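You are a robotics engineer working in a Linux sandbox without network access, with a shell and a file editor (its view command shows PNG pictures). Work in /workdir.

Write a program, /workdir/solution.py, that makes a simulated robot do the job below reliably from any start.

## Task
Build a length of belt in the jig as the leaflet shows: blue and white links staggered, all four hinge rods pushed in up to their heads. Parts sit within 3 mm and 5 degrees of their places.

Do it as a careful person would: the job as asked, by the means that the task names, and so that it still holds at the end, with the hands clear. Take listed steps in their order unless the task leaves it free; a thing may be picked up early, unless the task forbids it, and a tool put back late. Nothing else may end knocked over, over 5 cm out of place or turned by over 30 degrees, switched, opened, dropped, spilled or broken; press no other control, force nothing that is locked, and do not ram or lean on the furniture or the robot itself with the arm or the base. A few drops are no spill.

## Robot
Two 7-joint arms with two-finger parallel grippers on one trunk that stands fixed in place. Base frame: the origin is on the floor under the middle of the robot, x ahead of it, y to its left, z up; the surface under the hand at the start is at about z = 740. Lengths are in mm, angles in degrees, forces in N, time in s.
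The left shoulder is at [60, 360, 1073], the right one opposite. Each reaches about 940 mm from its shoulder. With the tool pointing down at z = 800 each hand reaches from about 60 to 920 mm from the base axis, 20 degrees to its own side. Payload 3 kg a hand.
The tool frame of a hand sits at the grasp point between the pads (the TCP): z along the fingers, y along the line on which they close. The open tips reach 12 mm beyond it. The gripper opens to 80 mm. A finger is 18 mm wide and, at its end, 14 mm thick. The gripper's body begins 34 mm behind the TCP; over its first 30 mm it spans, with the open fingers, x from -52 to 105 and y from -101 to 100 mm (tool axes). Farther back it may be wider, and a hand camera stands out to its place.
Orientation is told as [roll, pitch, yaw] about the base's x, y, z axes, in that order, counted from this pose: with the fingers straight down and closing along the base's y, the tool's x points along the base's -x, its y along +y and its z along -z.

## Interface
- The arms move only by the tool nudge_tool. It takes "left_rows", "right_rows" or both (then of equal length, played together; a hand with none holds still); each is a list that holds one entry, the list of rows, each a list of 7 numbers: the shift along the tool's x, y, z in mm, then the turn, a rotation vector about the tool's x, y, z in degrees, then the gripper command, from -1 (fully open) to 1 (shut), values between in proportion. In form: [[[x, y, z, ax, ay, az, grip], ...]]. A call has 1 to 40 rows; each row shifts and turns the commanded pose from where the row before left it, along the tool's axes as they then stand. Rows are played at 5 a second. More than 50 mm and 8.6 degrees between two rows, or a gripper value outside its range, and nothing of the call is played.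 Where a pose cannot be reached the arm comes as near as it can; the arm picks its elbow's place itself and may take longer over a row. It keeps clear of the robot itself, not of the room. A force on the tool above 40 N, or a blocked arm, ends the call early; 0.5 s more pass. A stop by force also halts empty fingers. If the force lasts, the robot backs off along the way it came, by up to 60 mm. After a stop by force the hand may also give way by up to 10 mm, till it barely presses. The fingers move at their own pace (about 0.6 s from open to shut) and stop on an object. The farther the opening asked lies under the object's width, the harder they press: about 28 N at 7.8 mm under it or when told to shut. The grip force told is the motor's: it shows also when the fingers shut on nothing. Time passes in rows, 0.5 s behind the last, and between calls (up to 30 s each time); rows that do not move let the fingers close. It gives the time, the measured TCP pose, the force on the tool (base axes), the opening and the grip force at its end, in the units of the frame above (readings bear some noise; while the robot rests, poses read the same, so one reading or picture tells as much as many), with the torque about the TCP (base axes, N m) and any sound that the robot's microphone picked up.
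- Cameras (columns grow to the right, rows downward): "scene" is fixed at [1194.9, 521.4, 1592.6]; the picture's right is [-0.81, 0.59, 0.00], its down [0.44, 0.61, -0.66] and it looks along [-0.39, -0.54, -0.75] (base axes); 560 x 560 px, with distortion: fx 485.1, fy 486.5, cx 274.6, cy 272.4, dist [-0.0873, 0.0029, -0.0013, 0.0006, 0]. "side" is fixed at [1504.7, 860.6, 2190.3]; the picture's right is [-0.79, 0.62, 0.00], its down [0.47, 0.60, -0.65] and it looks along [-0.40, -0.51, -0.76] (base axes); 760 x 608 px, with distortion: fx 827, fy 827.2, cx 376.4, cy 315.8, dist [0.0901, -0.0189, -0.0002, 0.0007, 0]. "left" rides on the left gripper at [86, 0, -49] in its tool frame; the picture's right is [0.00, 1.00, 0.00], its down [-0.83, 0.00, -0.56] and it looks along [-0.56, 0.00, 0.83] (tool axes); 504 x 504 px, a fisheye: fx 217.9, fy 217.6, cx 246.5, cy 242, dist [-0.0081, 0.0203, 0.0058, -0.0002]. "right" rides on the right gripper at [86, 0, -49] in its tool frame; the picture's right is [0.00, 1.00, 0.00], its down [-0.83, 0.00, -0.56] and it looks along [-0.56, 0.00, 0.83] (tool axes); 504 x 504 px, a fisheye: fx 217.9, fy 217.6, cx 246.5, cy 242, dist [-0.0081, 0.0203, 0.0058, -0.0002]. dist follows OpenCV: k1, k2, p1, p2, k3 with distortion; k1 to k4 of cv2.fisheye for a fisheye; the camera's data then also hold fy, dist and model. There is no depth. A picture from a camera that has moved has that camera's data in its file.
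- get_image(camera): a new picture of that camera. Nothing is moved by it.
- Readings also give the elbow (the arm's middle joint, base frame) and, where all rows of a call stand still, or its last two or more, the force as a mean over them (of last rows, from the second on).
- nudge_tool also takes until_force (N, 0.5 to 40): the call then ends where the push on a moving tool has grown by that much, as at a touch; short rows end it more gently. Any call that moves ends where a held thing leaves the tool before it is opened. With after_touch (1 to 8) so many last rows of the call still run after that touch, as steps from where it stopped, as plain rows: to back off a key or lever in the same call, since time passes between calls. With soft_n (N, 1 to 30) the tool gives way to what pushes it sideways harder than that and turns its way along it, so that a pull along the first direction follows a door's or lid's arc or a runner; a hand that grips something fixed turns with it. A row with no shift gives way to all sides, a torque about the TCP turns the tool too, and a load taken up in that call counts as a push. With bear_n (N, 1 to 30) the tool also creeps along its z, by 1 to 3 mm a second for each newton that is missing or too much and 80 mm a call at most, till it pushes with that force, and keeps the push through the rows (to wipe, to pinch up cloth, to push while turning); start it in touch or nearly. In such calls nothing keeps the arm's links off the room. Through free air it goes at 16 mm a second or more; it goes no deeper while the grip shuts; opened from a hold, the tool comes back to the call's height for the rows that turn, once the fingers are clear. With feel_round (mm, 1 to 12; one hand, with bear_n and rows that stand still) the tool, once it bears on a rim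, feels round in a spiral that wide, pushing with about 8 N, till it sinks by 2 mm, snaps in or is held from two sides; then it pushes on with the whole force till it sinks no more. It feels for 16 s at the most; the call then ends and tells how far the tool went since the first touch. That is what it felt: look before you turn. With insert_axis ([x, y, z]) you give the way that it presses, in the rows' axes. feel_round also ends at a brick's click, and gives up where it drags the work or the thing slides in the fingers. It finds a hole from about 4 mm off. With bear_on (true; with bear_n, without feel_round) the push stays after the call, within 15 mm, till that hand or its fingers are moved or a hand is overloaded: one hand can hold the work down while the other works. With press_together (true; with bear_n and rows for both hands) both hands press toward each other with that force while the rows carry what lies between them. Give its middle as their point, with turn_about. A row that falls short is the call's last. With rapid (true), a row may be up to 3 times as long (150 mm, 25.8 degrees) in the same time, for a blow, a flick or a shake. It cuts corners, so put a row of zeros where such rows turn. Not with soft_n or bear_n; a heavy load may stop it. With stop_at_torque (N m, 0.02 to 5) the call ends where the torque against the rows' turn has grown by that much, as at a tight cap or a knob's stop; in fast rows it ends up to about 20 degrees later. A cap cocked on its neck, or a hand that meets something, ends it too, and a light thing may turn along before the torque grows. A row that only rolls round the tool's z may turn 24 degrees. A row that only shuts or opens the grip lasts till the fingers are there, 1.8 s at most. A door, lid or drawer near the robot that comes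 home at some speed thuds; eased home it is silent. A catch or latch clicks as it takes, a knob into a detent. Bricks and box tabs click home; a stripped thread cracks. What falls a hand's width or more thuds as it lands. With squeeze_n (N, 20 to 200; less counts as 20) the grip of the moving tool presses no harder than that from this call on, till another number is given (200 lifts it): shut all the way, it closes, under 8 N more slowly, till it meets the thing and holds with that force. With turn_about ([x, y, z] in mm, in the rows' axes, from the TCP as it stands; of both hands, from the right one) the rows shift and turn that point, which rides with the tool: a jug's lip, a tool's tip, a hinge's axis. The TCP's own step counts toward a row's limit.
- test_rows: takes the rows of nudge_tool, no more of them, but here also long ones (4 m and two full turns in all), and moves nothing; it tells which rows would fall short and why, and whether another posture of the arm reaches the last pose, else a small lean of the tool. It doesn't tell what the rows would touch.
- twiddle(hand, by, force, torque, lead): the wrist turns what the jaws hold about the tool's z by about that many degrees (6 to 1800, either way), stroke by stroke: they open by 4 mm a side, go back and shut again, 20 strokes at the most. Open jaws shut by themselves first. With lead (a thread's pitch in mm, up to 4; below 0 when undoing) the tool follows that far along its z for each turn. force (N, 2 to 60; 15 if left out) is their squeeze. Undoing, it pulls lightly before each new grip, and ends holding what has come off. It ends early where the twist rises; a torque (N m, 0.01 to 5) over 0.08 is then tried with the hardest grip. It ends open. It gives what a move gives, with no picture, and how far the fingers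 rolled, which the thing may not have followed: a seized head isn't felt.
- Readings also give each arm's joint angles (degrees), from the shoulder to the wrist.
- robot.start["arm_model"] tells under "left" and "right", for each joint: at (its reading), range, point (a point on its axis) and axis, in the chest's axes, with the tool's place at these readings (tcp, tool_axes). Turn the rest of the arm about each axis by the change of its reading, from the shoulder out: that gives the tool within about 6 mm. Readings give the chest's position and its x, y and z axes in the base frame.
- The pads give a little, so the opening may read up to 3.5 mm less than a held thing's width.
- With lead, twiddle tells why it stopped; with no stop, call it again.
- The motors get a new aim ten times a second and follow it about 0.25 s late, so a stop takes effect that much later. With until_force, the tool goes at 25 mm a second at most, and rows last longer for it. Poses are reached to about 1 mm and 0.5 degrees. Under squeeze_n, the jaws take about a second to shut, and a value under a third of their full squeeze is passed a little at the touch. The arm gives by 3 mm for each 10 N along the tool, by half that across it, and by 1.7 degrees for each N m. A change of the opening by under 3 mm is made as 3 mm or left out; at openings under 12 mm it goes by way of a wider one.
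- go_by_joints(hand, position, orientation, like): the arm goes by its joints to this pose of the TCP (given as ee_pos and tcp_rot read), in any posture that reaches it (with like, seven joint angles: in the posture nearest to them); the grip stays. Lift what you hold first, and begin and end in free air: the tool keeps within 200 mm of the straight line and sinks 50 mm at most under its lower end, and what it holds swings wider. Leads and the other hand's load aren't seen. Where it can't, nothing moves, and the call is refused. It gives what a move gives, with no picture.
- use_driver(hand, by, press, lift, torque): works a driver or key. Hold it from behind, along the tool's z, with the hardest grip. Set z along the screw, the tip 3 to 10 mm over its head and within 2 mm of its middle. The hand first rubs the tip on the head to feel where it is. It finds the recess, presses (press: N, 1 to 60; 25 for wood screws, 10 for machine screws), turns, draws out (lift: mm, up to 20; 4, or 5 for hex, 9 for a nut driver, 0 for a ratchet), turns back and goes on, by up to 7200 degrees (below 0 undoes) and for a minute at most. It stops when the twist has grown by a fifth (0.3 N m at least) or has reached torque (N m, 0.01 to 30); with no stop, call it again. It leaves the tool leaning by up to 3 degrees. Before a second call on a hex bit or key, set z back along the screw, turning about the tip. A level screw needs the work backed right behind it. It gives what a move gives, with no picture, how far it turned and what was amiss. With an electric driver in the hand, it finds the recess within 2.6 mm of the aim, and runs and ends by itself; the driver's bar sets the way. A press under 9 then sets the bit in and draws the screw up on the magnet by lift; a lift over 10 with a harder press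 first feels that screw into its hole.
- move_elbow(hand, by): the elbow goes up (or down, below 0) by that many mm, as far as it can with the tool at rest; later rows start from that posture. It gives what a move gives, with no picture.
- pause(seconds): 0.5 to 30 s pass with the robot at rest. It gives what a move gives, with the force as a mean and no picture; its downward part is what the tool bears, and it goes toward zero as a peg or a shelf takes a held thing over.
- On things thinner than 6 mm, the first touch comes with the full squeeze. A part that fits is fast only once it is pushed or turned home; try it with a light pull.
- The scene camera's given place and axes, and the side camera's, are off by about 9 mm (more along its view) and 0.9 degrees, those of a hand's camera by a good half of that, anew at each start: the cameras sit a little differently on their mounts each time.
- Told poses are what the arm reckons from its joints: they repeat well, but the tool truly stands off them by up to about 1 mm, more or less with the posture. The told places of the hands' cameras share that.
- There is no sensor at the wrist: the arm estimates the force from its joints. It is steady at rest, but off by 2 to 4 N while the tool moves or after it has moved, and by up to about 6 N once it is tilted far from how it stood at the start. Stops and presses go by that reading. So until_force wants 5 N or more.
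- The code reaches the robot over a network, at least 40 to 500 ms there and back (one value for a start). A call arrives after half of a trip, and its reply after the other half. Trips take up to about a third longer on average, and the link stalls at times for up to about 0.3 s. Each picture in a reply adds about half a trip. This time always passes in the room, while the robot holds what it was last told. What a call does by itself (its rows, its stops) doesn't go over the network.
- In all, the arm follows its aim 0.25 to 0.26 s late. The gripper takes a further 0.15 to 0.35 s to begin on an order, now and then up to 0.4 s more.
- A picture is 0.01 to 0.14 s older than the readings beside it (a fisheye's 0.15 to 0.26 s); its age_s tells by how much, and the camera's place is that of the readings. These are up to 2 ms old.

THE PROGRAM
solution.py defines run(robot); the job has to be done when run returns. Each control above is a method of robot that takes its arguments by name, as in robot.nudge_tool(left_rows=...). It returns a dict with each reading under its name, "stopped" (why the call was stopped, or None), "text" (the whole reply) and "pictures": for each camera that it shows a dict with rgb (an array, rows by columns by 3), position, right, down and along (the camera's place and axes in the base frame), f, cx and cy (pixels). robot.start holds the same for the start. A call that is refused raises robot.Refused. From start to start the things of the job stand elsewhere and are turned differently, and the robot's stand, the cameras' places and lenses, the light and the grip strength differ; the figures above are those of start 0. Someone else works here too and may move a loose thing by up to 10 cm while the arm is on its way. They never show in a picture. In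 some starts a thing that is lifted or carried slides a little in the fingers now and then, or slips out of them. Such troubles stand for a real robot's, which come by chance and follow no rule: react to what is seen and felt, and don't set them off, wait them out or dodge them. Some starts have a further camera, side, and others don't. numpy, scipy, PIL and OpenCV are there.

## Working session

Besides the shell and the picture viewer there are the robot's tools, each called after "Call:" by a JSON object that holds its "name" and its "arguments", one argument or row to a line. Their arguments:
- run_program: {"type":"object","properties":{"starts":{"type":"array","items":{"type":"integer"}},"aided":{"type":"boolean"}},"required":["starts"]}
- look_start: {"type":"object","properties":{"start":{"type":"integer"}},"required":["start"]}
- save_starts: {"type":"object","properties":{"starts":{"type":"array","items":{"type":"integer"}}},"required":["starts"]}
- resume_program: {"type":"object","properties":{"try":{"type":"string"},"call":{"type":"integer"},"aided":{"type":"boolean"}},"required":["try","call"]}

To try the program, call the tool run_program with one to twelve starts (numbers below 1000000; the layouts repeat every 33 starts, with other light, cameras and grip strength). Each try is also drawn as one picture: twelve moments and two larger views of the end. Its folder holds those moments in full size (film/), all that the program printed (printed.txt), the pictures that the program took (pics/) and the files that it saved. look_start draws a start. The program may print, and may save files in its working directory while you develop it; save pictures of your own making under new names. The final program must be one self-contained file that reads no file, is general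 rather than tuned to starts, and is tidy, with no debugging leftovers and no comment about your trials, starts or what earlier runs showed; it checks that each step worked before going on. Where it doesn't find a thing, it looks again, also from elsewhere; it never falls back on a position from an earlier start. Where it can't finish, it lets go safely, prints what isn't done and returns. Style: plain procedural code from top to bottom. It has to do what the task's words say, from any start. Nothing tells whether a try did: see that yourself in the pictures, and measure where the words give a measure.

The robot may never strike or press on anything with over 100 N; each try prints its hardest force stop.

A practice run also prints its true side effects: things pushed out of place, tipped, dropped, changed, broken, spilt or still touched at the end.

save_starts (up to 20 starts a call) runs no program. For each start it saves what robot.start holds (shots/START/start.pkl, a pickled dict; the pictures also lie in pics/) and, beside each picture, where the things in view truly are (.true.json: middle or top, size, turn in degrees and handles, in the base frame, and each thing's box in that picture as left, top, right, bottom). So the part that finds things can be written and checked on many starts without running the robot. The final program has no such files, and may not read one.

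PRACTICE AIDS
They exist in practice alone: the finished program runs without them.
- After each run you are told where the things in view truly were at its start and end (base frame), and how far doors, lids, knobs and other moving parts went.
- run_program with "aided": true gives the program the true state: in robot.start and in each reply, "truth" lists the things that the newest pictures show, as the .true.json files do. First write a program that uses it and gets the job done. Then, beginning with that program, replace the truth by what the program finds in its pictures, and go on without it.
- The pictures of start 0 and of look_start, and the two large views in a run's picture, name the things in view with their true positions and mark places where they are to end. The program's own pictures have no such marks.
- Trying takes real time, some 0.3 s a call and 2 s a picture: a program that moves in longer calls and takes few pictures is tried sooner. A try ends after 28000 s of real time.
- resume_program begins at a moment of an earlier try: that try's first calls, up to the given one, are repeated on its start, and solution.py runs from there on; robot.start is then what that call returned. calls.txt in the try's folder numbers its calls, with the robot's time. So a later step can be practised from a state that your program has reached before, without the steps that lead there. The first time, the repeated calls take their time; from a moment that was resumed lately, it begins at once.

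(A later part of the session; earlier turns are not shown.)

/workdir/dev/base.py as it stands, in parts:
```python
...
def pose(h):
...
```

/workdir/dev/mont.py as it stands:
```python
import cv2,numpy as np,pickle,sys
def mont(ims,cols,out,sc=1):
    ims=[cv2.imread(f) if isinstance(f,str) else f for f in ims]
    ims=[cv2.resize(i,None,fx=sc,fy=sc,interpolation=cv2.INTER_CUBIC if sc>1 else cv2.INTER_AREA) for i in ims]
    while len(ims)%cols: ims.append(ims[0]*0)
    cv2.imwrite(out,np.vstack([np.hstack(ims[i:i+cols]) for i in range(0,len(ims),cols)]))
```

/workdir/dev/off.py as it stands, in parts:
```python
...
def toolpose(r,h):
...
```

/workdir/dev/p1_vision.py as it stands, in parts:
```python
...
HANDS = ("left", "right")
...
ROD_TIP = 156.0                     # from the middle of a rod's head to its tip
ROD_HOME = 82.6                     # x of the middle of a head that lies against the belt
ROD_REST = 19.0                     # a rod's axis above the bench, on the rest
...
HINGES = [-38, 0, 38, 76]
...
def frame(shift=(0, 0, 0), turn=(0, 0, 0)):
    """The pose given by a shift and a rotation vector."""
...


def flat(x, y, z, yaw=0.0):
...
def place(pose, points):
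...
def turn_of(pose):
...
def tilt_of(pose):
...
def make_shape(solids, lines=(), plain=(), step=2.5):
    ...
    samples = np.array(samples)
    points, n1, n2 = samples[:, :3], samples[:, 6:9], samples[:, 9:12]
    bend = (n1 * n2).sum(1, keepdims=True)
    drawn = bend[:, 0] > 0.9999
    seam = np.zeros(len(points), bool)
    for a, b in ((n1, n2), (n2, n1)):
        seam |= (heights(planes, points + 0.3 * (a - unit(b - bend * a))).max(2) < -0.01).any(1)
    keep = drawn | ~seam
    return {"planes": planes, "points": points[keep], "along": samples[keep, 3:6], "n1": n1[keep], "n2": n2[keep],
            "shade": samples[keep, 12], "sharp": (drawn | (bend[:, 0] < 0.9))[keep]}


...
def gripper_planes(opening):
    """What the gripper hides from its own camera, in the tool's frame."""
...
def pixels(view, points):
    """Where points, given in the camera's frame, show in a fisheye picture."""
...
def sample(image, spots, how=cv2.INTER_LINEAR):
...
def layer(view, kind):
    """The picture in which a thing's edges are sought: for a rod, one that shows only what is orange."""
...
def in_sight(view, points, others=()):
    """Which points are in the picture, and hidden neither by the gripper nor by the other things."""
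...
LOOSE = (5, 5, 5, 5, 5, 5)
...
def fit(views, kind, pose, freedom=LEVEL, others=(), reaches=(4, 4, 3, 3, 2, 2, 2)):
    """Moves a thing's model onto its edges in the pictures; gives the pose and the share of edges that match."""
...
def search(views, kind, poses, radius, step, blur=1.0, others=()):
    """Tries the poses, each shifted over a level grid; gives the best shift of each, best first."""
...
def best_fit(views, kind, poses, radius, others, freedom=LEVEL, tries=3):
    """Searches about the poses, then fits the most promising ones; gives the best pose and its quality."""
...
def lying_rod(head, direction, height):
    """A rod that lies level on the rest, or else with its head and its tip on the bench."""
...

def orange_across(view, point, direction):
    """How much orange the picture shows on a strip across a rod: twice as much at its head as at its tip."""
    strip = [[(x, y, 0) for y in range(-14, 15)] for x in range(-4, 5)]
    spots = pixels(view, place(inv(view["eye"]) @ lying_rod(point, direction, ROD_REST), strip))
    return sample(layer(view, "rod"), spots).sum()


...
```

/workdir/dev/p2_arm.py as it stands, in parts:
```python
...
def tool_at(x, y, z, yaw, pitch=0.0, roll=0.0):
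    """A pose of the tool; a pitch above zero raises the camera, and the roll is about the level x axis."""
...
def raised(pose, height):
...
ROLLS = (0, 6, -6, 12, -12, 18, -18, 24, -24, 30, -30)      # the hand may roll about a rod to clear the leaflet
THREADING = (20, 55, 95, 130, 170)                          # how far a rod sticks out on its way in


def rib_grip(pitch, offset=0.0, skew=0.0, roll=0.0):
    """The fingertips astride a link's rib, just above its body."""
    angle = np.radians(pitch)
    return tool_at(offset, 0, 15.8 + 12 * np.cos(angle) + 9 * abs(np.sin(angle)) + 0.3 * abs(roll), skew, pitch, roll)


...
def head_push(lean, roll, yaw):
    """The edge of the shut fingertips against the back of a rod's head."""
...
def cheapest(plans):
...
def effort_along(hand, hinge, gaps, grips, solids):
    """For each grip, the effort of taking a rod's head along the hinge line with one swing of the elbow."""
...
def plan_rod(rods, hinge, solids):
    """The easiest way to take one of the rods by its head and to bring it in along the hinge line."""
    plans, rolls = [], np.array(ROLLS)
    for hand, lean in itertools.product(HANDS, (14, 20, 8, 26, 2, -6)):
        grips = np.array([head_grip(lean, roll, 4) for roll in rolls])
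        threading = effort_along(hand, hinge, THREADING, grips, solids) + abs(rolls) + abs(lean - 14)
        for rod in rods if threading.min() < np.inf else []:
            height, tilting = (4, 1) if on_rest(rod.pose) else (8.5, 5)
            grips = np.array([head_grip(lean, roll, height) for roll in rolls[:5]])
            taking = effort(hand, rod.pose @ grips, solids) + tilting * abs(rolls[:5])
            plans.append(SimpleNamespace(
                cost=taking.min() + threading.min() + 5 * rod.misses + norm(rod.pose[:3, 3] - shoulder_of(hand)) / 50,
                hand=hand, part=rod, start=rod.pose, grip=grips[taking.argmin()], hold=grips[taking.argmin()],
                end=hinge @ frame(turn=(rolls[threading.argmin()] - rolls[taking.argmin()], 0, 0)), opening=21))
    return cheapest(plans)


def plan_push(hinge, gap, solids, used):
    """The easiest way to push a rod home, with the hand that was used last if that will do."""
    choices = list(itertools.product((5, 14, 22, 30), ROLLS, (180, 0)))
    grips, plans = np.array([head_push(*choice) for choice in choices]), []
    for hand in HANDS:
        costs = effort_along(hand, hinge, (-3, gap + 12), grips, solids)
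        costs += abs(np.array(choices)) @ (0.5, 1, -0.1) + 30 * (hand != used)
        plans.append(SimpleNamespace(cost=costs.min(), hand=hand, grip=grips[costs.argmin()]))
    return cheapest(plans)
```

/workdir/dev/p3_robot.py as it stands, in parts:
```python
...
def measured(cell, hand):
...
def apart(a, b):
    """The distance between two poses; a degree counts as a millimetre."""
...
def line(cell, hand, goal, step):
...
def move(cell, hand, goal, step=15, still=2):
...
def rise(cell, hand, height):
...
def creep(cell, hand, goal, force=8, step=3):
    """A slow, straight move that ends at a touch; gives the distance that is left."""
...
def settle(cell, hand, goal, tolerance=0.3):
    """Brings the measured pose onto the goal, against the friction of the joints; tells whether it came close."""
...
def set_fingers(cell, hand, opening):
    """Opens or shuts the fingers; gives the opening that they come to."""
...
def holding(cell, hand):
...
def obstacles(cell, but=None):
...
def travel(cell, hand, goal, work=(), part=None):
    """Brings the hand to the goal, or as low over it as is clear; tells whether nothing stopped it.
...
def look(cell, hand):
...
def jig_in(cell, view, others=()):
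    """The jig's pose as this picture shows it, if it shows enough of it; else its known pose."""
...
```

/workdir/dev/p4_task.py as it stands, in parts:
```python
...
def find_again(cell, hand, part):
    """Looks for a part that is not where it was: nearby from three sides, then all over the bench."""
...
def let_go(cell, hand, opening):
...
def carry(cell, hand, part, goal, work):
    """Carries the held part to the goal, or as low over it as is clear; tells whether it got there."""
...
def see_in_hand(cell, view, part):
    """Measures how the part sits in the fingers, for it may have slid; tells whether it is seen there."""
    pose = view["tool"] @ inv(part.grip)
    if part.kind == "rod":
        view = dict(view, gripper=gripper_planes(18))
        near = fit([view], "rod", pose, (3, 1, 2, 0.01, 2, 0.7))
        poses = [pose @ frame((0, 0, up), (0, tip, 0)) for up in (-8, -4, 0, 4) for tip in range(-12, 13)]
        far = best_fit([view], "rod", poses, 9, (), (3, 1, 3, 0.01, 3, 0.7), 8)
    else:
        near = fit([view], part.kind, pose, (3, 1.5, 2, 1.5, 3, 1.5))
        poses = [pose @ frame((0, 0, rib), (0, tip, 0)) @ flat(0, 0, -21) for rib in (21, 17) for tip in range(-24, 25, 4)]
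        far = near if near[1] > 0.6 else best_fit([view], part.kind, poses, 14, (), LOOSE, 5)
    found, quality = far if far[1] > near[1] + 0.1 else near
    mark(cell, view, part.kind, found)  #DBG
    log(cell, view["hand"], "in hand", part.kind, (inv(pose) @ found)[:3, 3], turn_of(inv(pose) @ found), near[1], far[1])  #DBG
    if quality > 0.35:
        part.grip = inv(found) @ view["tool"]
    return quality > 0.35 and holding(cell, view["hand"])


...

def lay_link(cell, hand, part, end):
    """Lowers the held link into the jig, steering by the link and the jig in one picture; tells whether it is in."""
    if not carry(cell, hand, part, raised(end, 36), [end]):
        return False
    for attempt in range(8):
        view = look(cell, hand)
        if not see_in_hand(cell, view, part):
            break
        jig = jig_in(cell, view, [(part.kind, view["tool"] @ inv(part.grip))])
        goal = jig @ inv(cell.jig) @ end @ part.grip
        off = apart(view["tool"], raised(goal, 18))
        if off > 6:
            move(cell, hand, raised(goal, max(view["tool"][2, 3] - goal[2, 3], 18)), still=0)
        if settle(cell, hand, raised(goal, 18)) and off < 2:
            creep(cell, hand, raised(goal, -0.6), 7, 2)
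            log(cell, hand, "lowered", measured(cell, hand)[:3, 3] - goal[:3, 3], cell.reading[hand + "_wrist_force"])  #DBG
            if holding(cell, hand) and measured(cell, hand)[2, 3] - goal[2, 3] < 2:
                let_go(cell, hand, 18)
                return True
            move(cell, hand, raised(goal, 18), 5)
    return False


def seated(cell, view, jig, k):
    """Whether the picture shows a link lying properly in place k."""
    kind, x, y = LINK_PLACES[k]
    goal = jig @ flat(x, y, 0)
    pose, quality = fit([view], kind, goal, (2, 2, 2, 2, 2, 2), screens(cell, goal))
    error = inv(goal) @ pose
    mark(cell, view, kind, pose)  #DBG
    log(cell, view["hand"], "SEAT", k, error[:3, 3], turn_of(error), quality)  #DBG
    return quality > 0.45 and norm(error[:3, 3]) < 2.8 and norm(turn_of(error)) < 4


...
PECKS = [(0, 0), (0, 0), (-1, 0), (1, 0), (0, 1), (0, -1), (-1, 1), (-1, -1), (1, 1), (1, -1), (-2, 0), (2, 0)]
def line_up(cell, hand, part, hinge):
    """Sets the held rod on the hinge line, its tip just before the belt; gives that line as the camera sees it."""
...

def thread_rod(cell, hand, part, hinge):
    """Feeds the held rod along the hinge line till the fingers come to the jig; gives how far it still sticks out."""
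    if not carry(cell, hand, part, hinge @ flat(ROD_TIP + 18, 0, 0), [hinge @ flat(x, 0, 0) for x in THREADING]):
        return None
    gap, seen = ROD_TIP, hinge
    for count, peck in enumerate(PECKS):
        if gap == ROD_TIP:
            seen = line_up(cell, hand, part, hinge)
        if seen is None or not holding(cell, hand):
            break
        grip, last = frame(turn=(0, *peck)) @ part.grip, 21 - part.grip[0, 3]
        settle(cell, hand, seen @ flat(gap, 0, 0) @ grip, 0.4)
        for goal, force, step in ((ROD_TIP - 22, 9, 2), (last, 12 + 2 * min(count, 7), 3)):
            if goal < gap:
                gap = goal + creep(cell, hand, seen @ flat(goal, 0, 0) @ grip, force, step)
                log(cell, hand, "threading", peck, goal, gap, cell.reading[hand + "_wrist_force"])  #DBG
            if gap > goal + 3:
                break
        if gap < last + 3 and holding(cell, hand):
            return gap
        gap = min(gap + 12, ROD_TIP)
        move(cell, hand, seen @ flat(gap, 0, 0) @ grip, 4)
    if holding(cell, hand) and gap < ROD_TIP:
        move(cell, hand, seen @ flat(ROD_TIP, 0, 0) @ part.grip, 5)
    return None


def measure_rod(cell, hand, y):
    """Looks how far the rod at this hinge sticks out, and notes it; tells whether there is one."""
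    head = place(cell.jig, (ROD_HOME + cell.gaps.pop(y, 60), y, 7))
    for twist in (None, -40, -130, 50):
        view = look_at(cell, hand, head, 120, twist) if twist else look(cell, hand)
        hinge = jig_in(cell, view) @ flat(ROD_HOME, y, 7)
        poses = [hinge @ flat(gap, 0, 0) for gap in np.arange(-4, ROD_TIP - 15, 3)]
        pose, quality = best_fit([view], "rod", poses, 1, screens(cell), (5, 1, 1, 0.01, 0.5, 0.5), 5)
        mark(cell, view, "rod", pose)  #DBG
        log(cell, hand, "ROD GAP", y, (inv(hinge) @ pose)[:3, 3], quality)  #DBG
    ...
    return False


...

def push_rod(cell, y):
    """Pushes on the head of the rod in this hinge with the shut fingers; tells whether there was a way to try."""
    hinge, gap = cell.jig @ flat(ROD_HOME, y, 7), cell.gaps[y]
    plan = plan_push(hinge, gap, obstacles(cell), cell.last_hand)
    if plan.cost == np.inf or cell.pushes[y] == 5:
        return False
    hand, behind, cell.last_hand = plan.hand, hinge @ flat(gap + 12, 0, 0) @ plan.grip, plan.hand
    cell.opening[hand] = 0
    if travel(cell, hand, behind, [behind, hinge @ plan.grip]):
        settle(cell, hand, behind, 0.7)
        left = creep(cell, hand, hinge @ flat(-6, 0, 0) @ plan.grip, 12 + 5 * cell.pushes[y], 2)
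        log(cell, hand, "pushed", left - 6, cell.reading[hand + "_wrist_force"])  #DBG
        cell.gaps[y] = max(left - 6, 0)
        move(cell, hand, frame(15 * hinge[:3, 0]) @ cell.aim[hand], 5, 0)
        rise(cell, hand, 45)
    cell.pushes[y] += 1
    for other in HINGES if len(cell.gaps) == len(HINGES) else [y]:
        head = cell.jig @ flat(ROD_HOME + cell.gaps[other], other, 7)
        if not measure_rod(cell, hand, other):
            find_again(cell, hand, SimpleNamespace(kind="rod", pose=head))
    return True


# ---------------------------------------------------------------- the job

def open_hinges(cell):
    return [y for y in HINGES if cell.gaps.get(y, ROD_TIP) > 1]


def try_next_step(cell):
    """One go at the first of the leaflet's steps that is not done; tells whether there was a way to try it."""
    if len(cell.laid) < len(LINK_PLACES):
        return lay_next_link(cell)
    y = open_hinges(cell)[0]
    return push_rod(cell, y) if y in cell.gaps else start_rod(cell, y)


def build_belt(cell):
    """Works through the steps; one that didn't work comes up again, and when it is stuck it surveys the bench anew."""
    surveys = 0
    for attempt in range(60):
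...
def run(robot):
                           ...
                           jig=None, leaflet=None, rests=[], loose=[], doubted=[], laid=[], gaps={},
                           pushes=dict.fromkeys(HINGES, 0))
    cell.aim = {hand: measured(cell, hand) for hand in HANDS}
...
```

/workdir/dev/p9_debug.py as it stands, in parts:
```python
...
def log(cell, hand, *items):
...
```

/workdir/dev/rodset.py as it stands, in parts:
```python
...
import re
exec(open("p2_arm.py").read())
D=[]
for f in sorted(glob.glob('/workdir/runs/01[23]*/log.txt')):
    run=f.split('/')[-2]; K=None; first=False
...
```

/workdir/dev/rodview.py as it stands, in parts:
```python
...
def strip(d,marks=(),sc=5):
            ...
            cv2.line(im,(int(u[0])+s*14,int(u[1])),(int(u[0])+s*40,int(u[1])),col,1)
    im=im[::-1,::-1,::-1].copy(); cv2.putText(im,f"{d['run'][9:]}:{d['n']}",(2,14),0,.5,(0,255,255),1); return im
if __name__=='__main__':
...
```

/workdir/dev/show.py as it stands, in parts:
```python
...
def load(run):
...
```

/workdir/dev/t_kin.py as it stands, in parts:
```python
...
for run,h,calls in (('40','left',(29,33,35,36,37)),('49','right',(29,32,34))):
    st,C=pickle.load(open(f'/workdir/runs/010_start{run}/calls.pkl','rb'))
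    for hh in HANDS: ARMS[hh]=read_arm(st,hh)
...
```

```bash
cd /workdir/dev; cat > t_p2.py <<'EOF'
from rodview import *
E=[d for d in D if (d['run'][9:],d['n']) in [('102',62),('102',63),('102',64),('104',48),('104',49),('104',50),('104',72),('104',73),('106',61),('106',65),('106',66),('106',67),('126',59)]]
for d in E: print(d['run'],d['n'],d['line'])
mont([strip(d) for d in E],13,'/workdir/v/s.png')
EOF
python3 t_p2.py; grep -E "PLAN ROD|gripped|close rod|down" ../runs/013_start106/log.txt | tail -8 | cut -c1-200;  grep -E "PLAN ROD" ../runs/013_start102/log.txt
```

```text
013_start102 62 [-0.6 -0.2 -0.5] [0.0 -1.3 0.0] 0.91 0.91
013_start102 63 [-0.2 -0.0 -0.2] [-0.0 -0.3 0.1] 0.89 0.91
013_start102 64 [0.2 -0.0 0.2] [-0.0 0.6 -0.3] 0.88 0.89
013_start104 48 [0.3 -0.2 0.7] [0.0 -0.6 -0.0] 0.63 0.64
013_start104 49 [-4.6 0.1 -2.8] [-0.0 -12.4 0.0] 0.61 0.71
013_start104 50 [1.0 -0.3 -0.0] [0.0 -1.0 -0.0] 0.71 0.86
013_start104 72 [-1.6 -0.1 -0.3] [0.0 -0.4 -0.1] 0.58 0.63
013_start104 73 [-3.3 -0.1 -2.6] [-0.0 -12.3 0.0] 0.60 0.75
013_start106 61 [0.8 -0.1 0.1] [0.0 -0.3 -0.1] 0.66 0.68
013_start106 65 [0.5 0.0 -0.2] [-0.0 -4.2 -0.2] 0.61 0.63
013_start106 66 [-0.5 -0.2 -1.0] [-0.0 -1.7 -0.1] 0.58 0.58
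013_start106 67 [-4.7 0.1 -2.8] [-0.0 -11.3 0.0] 0.52 0.64
013_start126 59 [-0.1 -0.1 0.2] [0.0 -0.1 0.2] 0.53 0.55
736s c457 #59 l PLAN ROD 38 [668.9 393.1 758.9] 13.72 roll 0.00 [-0.0 -14.0 -0.0]
742s c461 #60 l close rod [668.2 392.9 759.0] 116.63 moved 0.68 0.74 aslant [3.7 0.0 3.3] [-0.0 -0.9 0.0] 0.90
746s c463 #60 l down 0.84 [-0.7 0.1 0.5]
748s c464 #60 l gripped 10.90 43.80 [-1.0, 0.9, 1.7]
799s c495 #63 l PLAN ROD 76 [699.6 408.9 759.1] 14.28 roll 0.00 [-0.0 -14.0 -0.0]
805s c499 #64 l close rod [698.5 408.0 759.2] 116.55 moved 1.48 0.74 aslant [4.5 -0.0 4.2] [0.0 -1.2 0.0] 0.88
810s c501 #64 l down 0.87 [0.1 0.8 -0.3]
812s c502 #64 l gripped 10.90 44.20 [0.1, 0.7, -0.4]
474s c342 #47 l PLAN ROD -38 [785.3 407.1 759.0] 15.84 roll 0.00 [-0.0 -14.0 -0.0]
542s c384 #52 l PLAN ROD 0 [816.4 392.7 759.0] 22.39 roll 6.00 [6.0 -14.0 -0.7]
602s c421 #56 l PLAN ROD 38 [847.3 378.3 759.0] 32.32 roll 12.00 [11.9 -13.9 -1.5]
667s c464 #60 l PLAN ROD 76 [878.0 363.6 759.1] 51.95 roll 12.00 [12.0 6.0 0.6]
```

View /workdir/v/s.png

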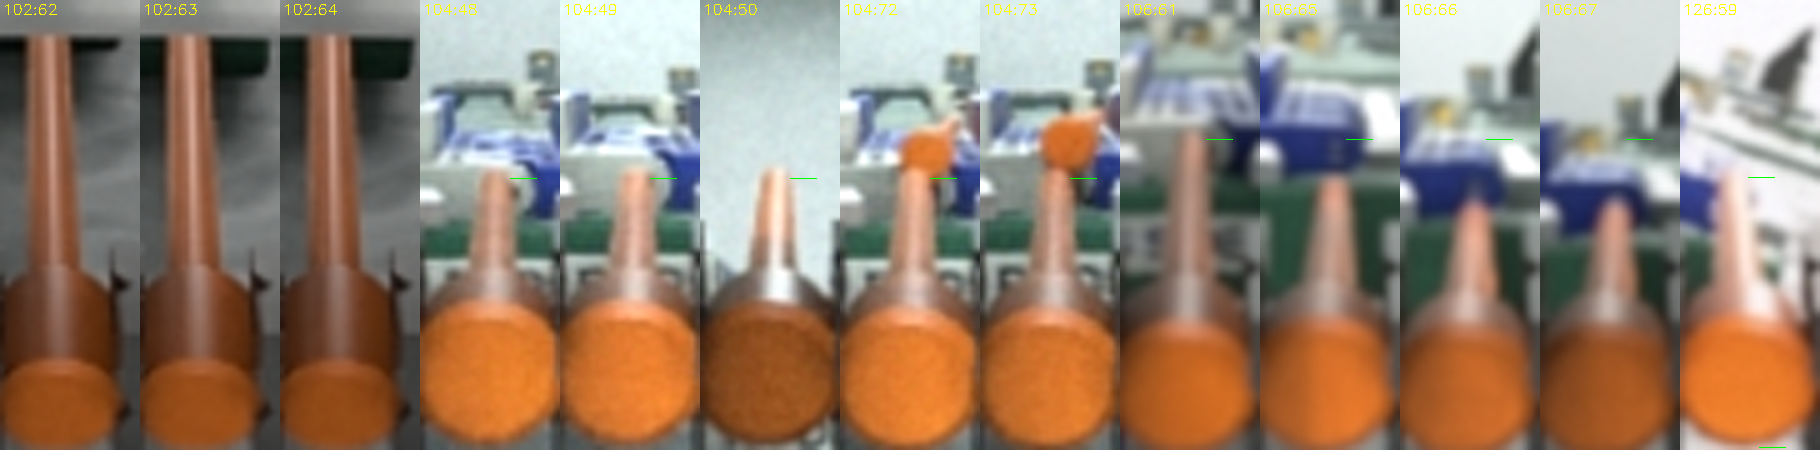

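```bash
cd /workdir/dev; cat > t_push.py <<'EOF'
from off import *
import re
for f in sorted(glob.glob('/workdir/runs/01[23]*/log.txt')):
    L=open(f).read().split('\n'); out=[]; C=None
    for i,l in enumerate(L):
        m=re.search(r' c(\d+) .* (\w) pushed (\S+)',l)
        if m and float(m.group(3))<5:
            if C is None: C=pickle.load(open(f.replace('log.txt','calls.pkl'),'rb'))[1]
            r=C[int(m.group(1))-1][2]; h='left' if m.group(2)=='l' else 'right'
            g=[x for x in L[i:i+12] if 'ROD GAP' in x]
            if g:
                v=re.findall(r'\[(.*?)\] (\S+)',g[0])[0]
                out.append(f"{float(m.group(3)):.1f}/{float(v[0].split()[0]):.1f}(t{180-tilt_of(toolpose(r,h)):.0f})")
    print(f.split('/')[-2],*out)
EOF
python3 t_push.py
```

```text
012_start69
012_start73
012_start76
012_start81
012_start82
012_start85
012_start93
012_start96
013_start102 -2.1/-1.6(t5) -2.0/-1.4(t5) -2.2/-1.5(t5) -2.4/-0.8(t5)
013_start104 -3.5/15.0(t5) -3.0/0.3(t5) -2.2/-1.2(t5) -2.0/-1.0(t5)
013_start106 -1.5/-1.1(t5) -1.9/-0.6(t5) -2.1/-1.0(t5) -2.7/-1.5(t5)
013_start110 -2.8/-1.6(t5) -2.7/-1.0(t5) -2.5/-1.2(t5) -2.8/-1.3(t5)
013_start112
013_start113 -2.4/-1.2(t5) -2.1/-1.3(t5) -2.6/-1.1(t5) -2.6/-1.2(t5)
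013_start116
013_start119 -1.8/-1.2(t5) -1.8/-0.8(t5) -2.0/-1.0(t5) -2.0/-1.4(t5)
013_start122 -2.0/-1.3(t5) -1.7/-1.4(t5) -1.8/-1.3(t5) -1.7/-1.9(t5)
013_start124
013_start126 -1.3/-0.9(t5) -1.4/-0.5(t5) -1.2/-1.3(t13) -1.1/-1.2(t28)
013_start99 -2.1/-1.7(t5) -1.6/-1.7(t5) -2.0/-1.5(t5) -2.1/-1.1(t5)
```

```bash
cd /workdir/dev; mkdir -p bak5; cp p1_vision.py p2_arm.py p3_robot.py p4_task.py bak5/; rm -f p2_new.py p*_old.py; python3 - <<'EOF'
import re
def sub(f, a, b):
    s=open(f).read(); assert s.count(a)==1, (f, s.count(a), a[:60]); open(f,'w').write(s.replace(a,b))

# ---------------- vision
f='p1_vision.py'
sub(f,'''    return {"planes": planes, "points": points[keep], "along": samples[keep, 3:6], "n1": n1[keep], "n2": n2[keep],
            "shade": samples[keep, 12], "sharp": (drawn | (bend[:, 0] < 0.9))[keep]}''',
'''    return {"solids": [*solids, *plain], "planes": planes, "points": points[keep], "along": samples[keep, 3:6],
            "n1": n1[keep], "n2": n2[keep], "shade": samples[keep, 12], "sharp": (drawn | (bend[:, 0] < 0.9))[keep]}''')
sub(f,'''def orange_across(view, point, direction):
    """How much orange the picture shows on a strip across a rod: twice as much at its head as at its tip."""
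    strip = [[(x, y, 0) for y in range(-14, 15)] for x in range(-4, 5)]
    spots = pixels(view, place(inv(view["eye"]) @ lying_rod(point, direction, ROD_REST), strip))
    return sample(layer(view, "rod"), spots).sum()
''','''def orange_at(view, pose, strips):
    """How orange the picture is on each strip of points, which are given in the frame of this pose."""
    return sample(layer(view, "rod"), pixels(view, place(inv(view["eye"]) @ pose, strips))).mean((1, 2))


def orange_across(view, point, direction):
    """How much orange the picture shows across a rod: twice as much at its head as at its tip."""
    strips = [[(x, y, 0) for y in range(-14, 15)] for x in range(-4, 5)]
    return orange_at(view, lying_rod(point, direction, ROD_REST), strips).sum()


def tipped_as_seen(view, rod):
    """The pose of a rod that is seen from behind its head, tipped so that it ends where the orange ends."""
    tips = [frame(turn=(0, angle, 0)) for angle in np.arange(-15, 10, 0.1)]
    orange = orange_at(view, rod, [place(tip, [(-150, y, 3) for y in range(-2, 3)]) for tip in tips])
    tip = tips[np.cumsum(np.minimum(orange / (np.median(orange[:60]) + 1), 1) - 0.4).argmax()]
    return rod @ tip if tilt_of(tip) > 0.65 and in_sight(view, place(rod @ tip, [(-150, 0, 8)])).all() else rod


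def vanishes(view, rod, beyond):
    """Whether a rod that is seen from behind its head is out of sight beyond this distance from the head."""
    strips = [[(-x, y, 3) for x in range(first, first + 20, 2) for y in (-1, 1)] for first in (25, int(beyond))]
    near, far = orange_at(view, rod, strips)
    return far < 0.4 * near
''')

# ---------------- planning
f='p2_arm.py'
sub(f,'''THREADING = (20, 55, 95, 130, 170)                          # how far a rod sticks out on its way in
''','''LET_GO = 60         # how far a rod still sticks out when it is let go; held farther in, it would lever the links up
THREADING = (LET_GO, 95, 130, 170)                          # how far it sticks out on the way there
''')
sub(f,'''        threading = effort_along(hand, hinge, THREADING, grips, solids) + abs(rolls) + abs(lean - 14)
''','''        threading = effort_along(hand, hinge, THREADING, grips, solids) + abs(rolls) + abs(lean - 14)
        threading += 15 * (lean < 8)    # the gripper then hides the rod's tip
''')
sub(f,'''def plan_push(hinge, gap, solids, used):
    """The easiest way to push a rod home, with the hand that was used last if that will do."""
    choices = list(itertools.product((5, 14, 22, 30), ROLLS, (180, 0)))
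    grips, plans = np.array([head_push(*choice) for choice in choices]), []
    for hand in HANDS:
        costs = effort_along(hand, hinge, (-3, gap + 12), grips, solids)
        costs += abs(np.array(choices)) @ (0.5, 1, -0.1) + 30 * (hand != used)
        plans.append(SimpleNamespace(cost=costs.min(), hand=hand, grip=grips[costs.argmin()]))
    return cheapest(plans)''','''def plan_stroke(hinge, first, last, contact, choices, solids, used):
    """The easiest way to move a rod along its hinge, with the hand that was used last if that will do."""
    grips, plans = np.array([contact(*choice) for choice in choices]), []
    for hand in HANDS:
        costs = effort_along(hand, hinge, np.linspace(first, last, 3), grips, solids)
        costs += abs(np.array(choices)) @ (0.5, 1, -0.1) + 30 * (hand != used)
        plans.append(SimpleNamespace(cost=costs.min(), hand=hand, grip=grips[costs.argmin()]))
    return cheapest(plans)''')
sub(f,'return tool_at(offset, 0, 15.8 + 12','return tool_at(offset, 0, 16.3 + 12')

# ---------------- task
f='p4_task.py'
sub(f,'''        view = dict(view, gripper=gripper_planes(18))
        near = fit([view], "rod", pose, (3, 1, 2, 0.01, 2, 0.7))
        poses = [pose @ frame((0, 0, up), (0, tip, 0)) for up in (-8, -4, 0, 4) for tip in range(-12, 13)]
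        far = best_fit([view], "rod", poses, 9, (), (3, 1, 3, 0.01, 3, 0.7), 8)
    else:
        near = fit([view], part.kind, pose, (3, 1.5, 2, 1.5, 3, 1.5))
        poses = [pose @ frame((0, 0, rib), (0, tip, 0)) @ flat(0, 0, -21) for rib in (21, 17) for tip in range(-24, 25, 4)]
        far = near if near[1] > 0.6 else best_fit([view], part.kind, poses, 14, (), LOOSE, 5)
    found, quality = far if far[1] > near[1] + 0.1 else near
''','''        view = dict(view, gripper=gripper_planes(18))
        poses = [tipped_as_seen(view, pose @ flat(0, 0, up)) for up in (0, -3, -6, 3)]
        near = fit([view], "rod", poses[0], (1, 1, 1, 0.01, 0.01, 0.7))
        far = near if near[1] > 0.45 else best_fit([view], "rod", poses, 9, (), (2, 1, 2, 0.01, 0.01, 0.7), 4)
    else:
        poses = [pose @ frame((0, 0, rib), (0, tip, 0)) @ flat(0, 0, -21)
                 for rib in (21, 17) for tip in range(-24, 25, 4)]
        near = fit([view], part.kind, pose, (3, 1.5, 2, 1.5, 3, 1.5))
        far = near if near[1] > 0.6 else best_fit([view], part.kind, poses, 14, (), LOOSE, 5)
    found, quality = far if far[1] > near[1] + 0.1 else near
    if part.kind == "rod":
        found = tipped_as_seen(view, found)
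''')
s=open(f).read()
a=s.index('def lay_link('); b=s.index('def seated(')
s=s[:a]+'''def lay_link(cell, hand, part, end):
    """Lowers the held link into the jig, steering by the link and the jig in one picture; tells whether it is in."""
    if not carry(cell, hand, part, raised(end, 36), [end]):
        return False
    blocked = 0
    for attempt in range(7):
        view = look(cell, hand)
        if blocked == 2 or not see_in_hand(cell, view, part):
            break
        jig = jig_in(cell, view, [(part.kind, view["tool"] @ inv(part.grip))])
        goal = jig @ inv(cell.jig) @ end @ part.grip
        off = apart(view["tool"], raised(goal, 18))
        if off > 6:
            move(cell, hand, raised(goal, max(view["tool"][2, 3] - goal[2, 3], 18)), still=0)
            if creep(cell, hand, raised(goal, 18), 12, 5) > 5:
                break
        if settle(cell, hand, raised(goal, 18)) and off < 2:
            creep(cell, hand, raised(goal, -0.3), 7, 2)
            log(cell, hand, "lowered", measured(cell, hand)[:3, 3] - goal[:3, 3], cell.reading[hand + "_wrist_force"])  #DBG
            if holding(cell, hand) and measured(cell, hand)[2, 3] - goal[2, 3] < 2:
                cell.opening[hand] = 16
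                move(cell, hand, raised(cell.aim[hand], 0.9), still=4)      # so that the fingers don't drag the link
                rise(cell, hand, 45)
                return True
            blocked += 1
            move(cell, hand, raised(goal, 18), 5)
    return False


'''+s[b:]
a=s.index('def thread_rod('); b=s.index('def measure_rod(')
s=s[:a]+'''def thread_rod(cell, hand, part, hinge):
    """Feeds the held rod more than half-way into the hinge; gives how far it then sticks out, or None."""
    if not carry(cell, hand, part, hinge @ flat(ROD_TIP + 18, 0, 0), [hinge @ flat(x, 0, 0) for x in THREADING]):
        return None
    gap, seen = ROD_TIP, hinge
    for peck in PECKS:
        if gap == ROD_TIP:
            seen = line_up(cell, hand, part, hinge)
        if seen is None or not holding(cell, hand):
            break
        grip = frame(turn=(0, *peck)) @ part.grip
        settle(cell, hand, seen @ flat(gap, 0, 0) @ grip, 0.4)
        gap = LET_GO + creep(cell, hand, seen @ flat(LET_GO, 0, 0) @ grip, 9, 2.5)
        log(cell, hand, "threading", peck, gap, (inv(seen) @ measured(cell, hand) @ inv(grip))[:3, 3], cell.reading[hand + "_wrist_force"])  #DBG
        far_enough = gap < LET_GO + 20 and holding(cell, hand)
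        if far_enough and vanishes(look(cell, hand), measured(cell, hand) @ inv(part.grip), gap + 25):
            return gap
        log(cell, hand, "NOT IN", far_enough)  #DBG
        gap = ROD_TIP if far_enough or gap > ROD_TIP - 20 else gap + 12
        move(cell, hand, seen @ flat(gap, 0, 0) @ grip, 4)
    if holding(cell, hand) and gap < ROD_TIP:
        move(cell, hand, seen @ flat(ROD_TIP, 0, 0) @ part.grip, 5)
    return None


'''+s[b:]
a=s.index('def push_rod('); b=s.index('# ---------------------------------------------------------------- the job')
s=s[:a]+'''def push_rod(cell, y):
    """Pushes on the head of the rod in this hinge with the shut fingers; tells whether there was a way to try."""
    hinge, first, last = cell.jig @ flat(ROD_HOME, y, 7), cell.gaps[y] + 12, -2.5 - 2 * min(cell.strokes[y], 2)
    choices = list(itertools.product((5, 14, 22, 30), ROLLS, (180, 0)))
    plan = plan_stroke(hinge, first, last, head_push, choices, obstacles(cell), cell.last_hand)
    if plan.cost == np.inf:
        return False
    hand, behind, home = plan.hand, hinge @ flat(first, 0, 0) @ plan.grip, hinge @ flat(last, 0, 0) @ plan.grip
    cell.opening[hand], cell.last_hand = 0, hand
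    if travel(cell, hand, behind, [behind, home]):
        settle(cell, hand, behind, 0.7)
        cell.gaps[y] = max(last + creep(cell, hand, home, 10 + 2 * cell.strokes[y], 2), 0)
        log(cell, hand, "pushed", (inv(hinge) @ measured(cell, hand) @ inv(plan.grip))[:3, 3], cell.reading[hand + "_wrist_force"])  #DBG
        move(cell, hand, frame(15 * hinge[:3, 0]) @ cell.aim[hand], 5, 0)
        rise(cell, hand, 45)
    return True


def draw_rod_back(cell, y):
    """Draws a rod that has jammed back by its head, so that the links settle; tells whether there was a way to try."""
    hinge, first = cell.jig @ flat(ROD_HOME, y, 7), max(cell.gaps[y], 15)
    choices = list(itertools.product((8, 14, 22), ROLLS, [4]))
    plan = plan_stroke(hinge, first, max(LET_GO, first + 20), head_grip, choices, obstacles(cell), cell.last_hand)
    if plan.cost == np.inf:
        return False
    hand, (start, end) = plan.hand, (hinge @ flat(x, 0, 0) @ plan.grip for x in (first, max(LET_GO, first + 20)))
    cell.opening[hand], cell.last_hand = 24, hand
    if travel(cell, hand, raised(start, 25), [start, end]):
        if creep(cell, hand, start) < 3:
            set_fingers(cell, hand, 0)
            cell.gaps[y] += max(LET_GO - first, 20) - creep(cell, hand, end, 25)
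            log(cell, hand, "DRAWN", cell.gaps[y], cell.reading[hand + "_opening"])  #DBG
        let_go(cell, hand, 24)
    return True


def finish_rod(cell, y):
    """One stroke on the rod in this hinge, then a look at it; tells whether there was a way to try."""
    jammed = cell.strokes[y] % 3 == 2 and cell.gaps[y] > 3
    if cell.strokes[y] == 7 or not (draw_rod_back(cell, y) if jammed else push_rod(cell, y)):
        return False
    cell.strokes[y] += 1
    for other in HINGES if len(cell.gaps) == len(HINGES) else [y]:
        head = cell.jig @ flat(ROD_HOME + cell.gaps[other], other, 7)
        if not measure_rod(cell, cell.last_hand, other):
            find_again(cell, cell.last_hand, SimpleNamespace(kind="rod", pose=head))
    return True


'''+s[b:]
s=s.replace('return push_rod(cell, y) if y in cell.gaps','return finish_rod(cell, y) if y in cell.gaps').replace('pushes=dict.fromkeys','strokes=dict.fromkeys')
s=s.replace('''        poses = [hinge @ flat(gap, 0, 0) for gap in np.arange(-4, ROD_TIP - 15, 3)]
''','''        poses = [hinge @ frame((gap, 0, -sag * (gap + 50) / 57), (0, sag, 0))
                 for gap in np.arange(-4, ROD_TIP - 15, 3) for sag in (0, 1.5)[:1 + (gap > 40)]]
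''')
open(f,'w').write(s)
EOF
cat > t_prof.py <<'EOF'
from rodview import *
exec(open('p2_arm.py').read()); exec(open('p3_robot.py').read()); exec(open('p4_task.py').read())
log=mark=lambda *a:None; holding=lambda *a:True
R=[]; part=None
for d in D:
    if d['first']: part=SimpleNamespace(kind='rod',grip=d['grip'])
    ok=see_in_hand(None,d['view'],part)
    e=d['grip']@inv(part.grip); tip=place(e,(-ROD_TIP,0,0)); R.append([*e[:3,3],*turn_of(e)[1:],tip[2]])
    if not ok or abs(tip[2])>1.2 or abs(e[0,3])>2: print(d['run'][9:],d['n'],ok,np.round(R[-1],1))
R=np.array(R); print(len(R),np.round(np.median(R,0),2))
EOF
python3 t_prof.py
```

```text
104 72 True [-0.9 -0.2  0.4  3.3 -0.6  9.3]
104 73 True [-1.5 -0.   0.2  4.6 -0.9 12.7]
104 74 True [-2.4 -0.3 -0.5  0.1 -0.2 -0.2]
104 95 False [ 0.  0.  0.  0. -0.  0.]
104 96 True [-9.1 -0.7 -2.7  6.5  0.1 15. ]
104 97 True [-9.2 -0.5 -2.9  6.5  0.3 14.8]
106 65 True [  0.    0.   -0.3  -4.1  -0.2 -11.5]
106 66 True [  0.7  -0.1  -0.9  -6.1  -0.3 -17.5]
106 67 True [  0.9  -0.1  -0.9  -6.1  -0.5 -17.4]
106 68 True [  0.8  -0.1  -1.2  -6.8  -0.4 -19.7]
106 69 True [  1.1  -0.1  -1.1  -6.8  -0.3 -19.5]
119 88 True [-0.7 -0.1  0.1  1.2 -0.1  3.4]
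119 89 True [-0.9 -0.1  0.1  0.4 -0.   1.2]
119 90 True [-0.5 -0.   0.3  0.4  0.3  1.4]
126 55 True [ 0.8 -0.2 -0.3 -0.7  0.  -2.2]
126 56 True [ 1.  -0.2 -0.2 -0.7  0.1 -2.1]
126 59 True [ 0.2 -0.1  0.3 -2.7  0.3 -7.1]
126 60 True [ -0.1  -0.3  -0.9  -9.7   0.9 -27.2]
106 [-0.04 -0.13 -0.1  -0.   -0.09 -0.08]
```

```bash
cd /workdir/dev; cat > t_p3.py <<'EOF'
from rodview import *
E=[d for d in D if (d['run'][9:],d['n']) in [('119',88),('119',89),('126',55),('126',59),('126',60),('106',66),('104',48),('76',45),('110',45),('102',49)]]
ims=[]
for d in E:
    v=d['view']; pose=v['tool']@inv(d['grip'])
    pts=np.array([place(pose@frame(turn=(0,a,0)),[(-150,y,3) for y in np.arange(-14,14.1,.25)]) for a in np.arange(10,-15,-.1)])
    uv=pixels(v,place(inv(v['eye']),pts))
    a=sample(v['image'],uv)[...,::-1]; b=sample(layer(v,'rod'),uv)*3
    im=np.clip(np.vstack([a,b]),0,255).astype(np.uint8); im=cv2.resize(im,None,fx=1.5,fy=1.5); cv2.putText(im,f"{d['run'][9:]}:{d['n']}",(2,14),0,.5,(0,0,255),1)
    for y in (150,525): cv2.line(im,(0,y),(25,y),(0,255,0),1)
    ims.append(im)
mont(ims,10,'/workdir/v/s.png')
EOF
python3 t_p3.py
```

```text
(no output)
```

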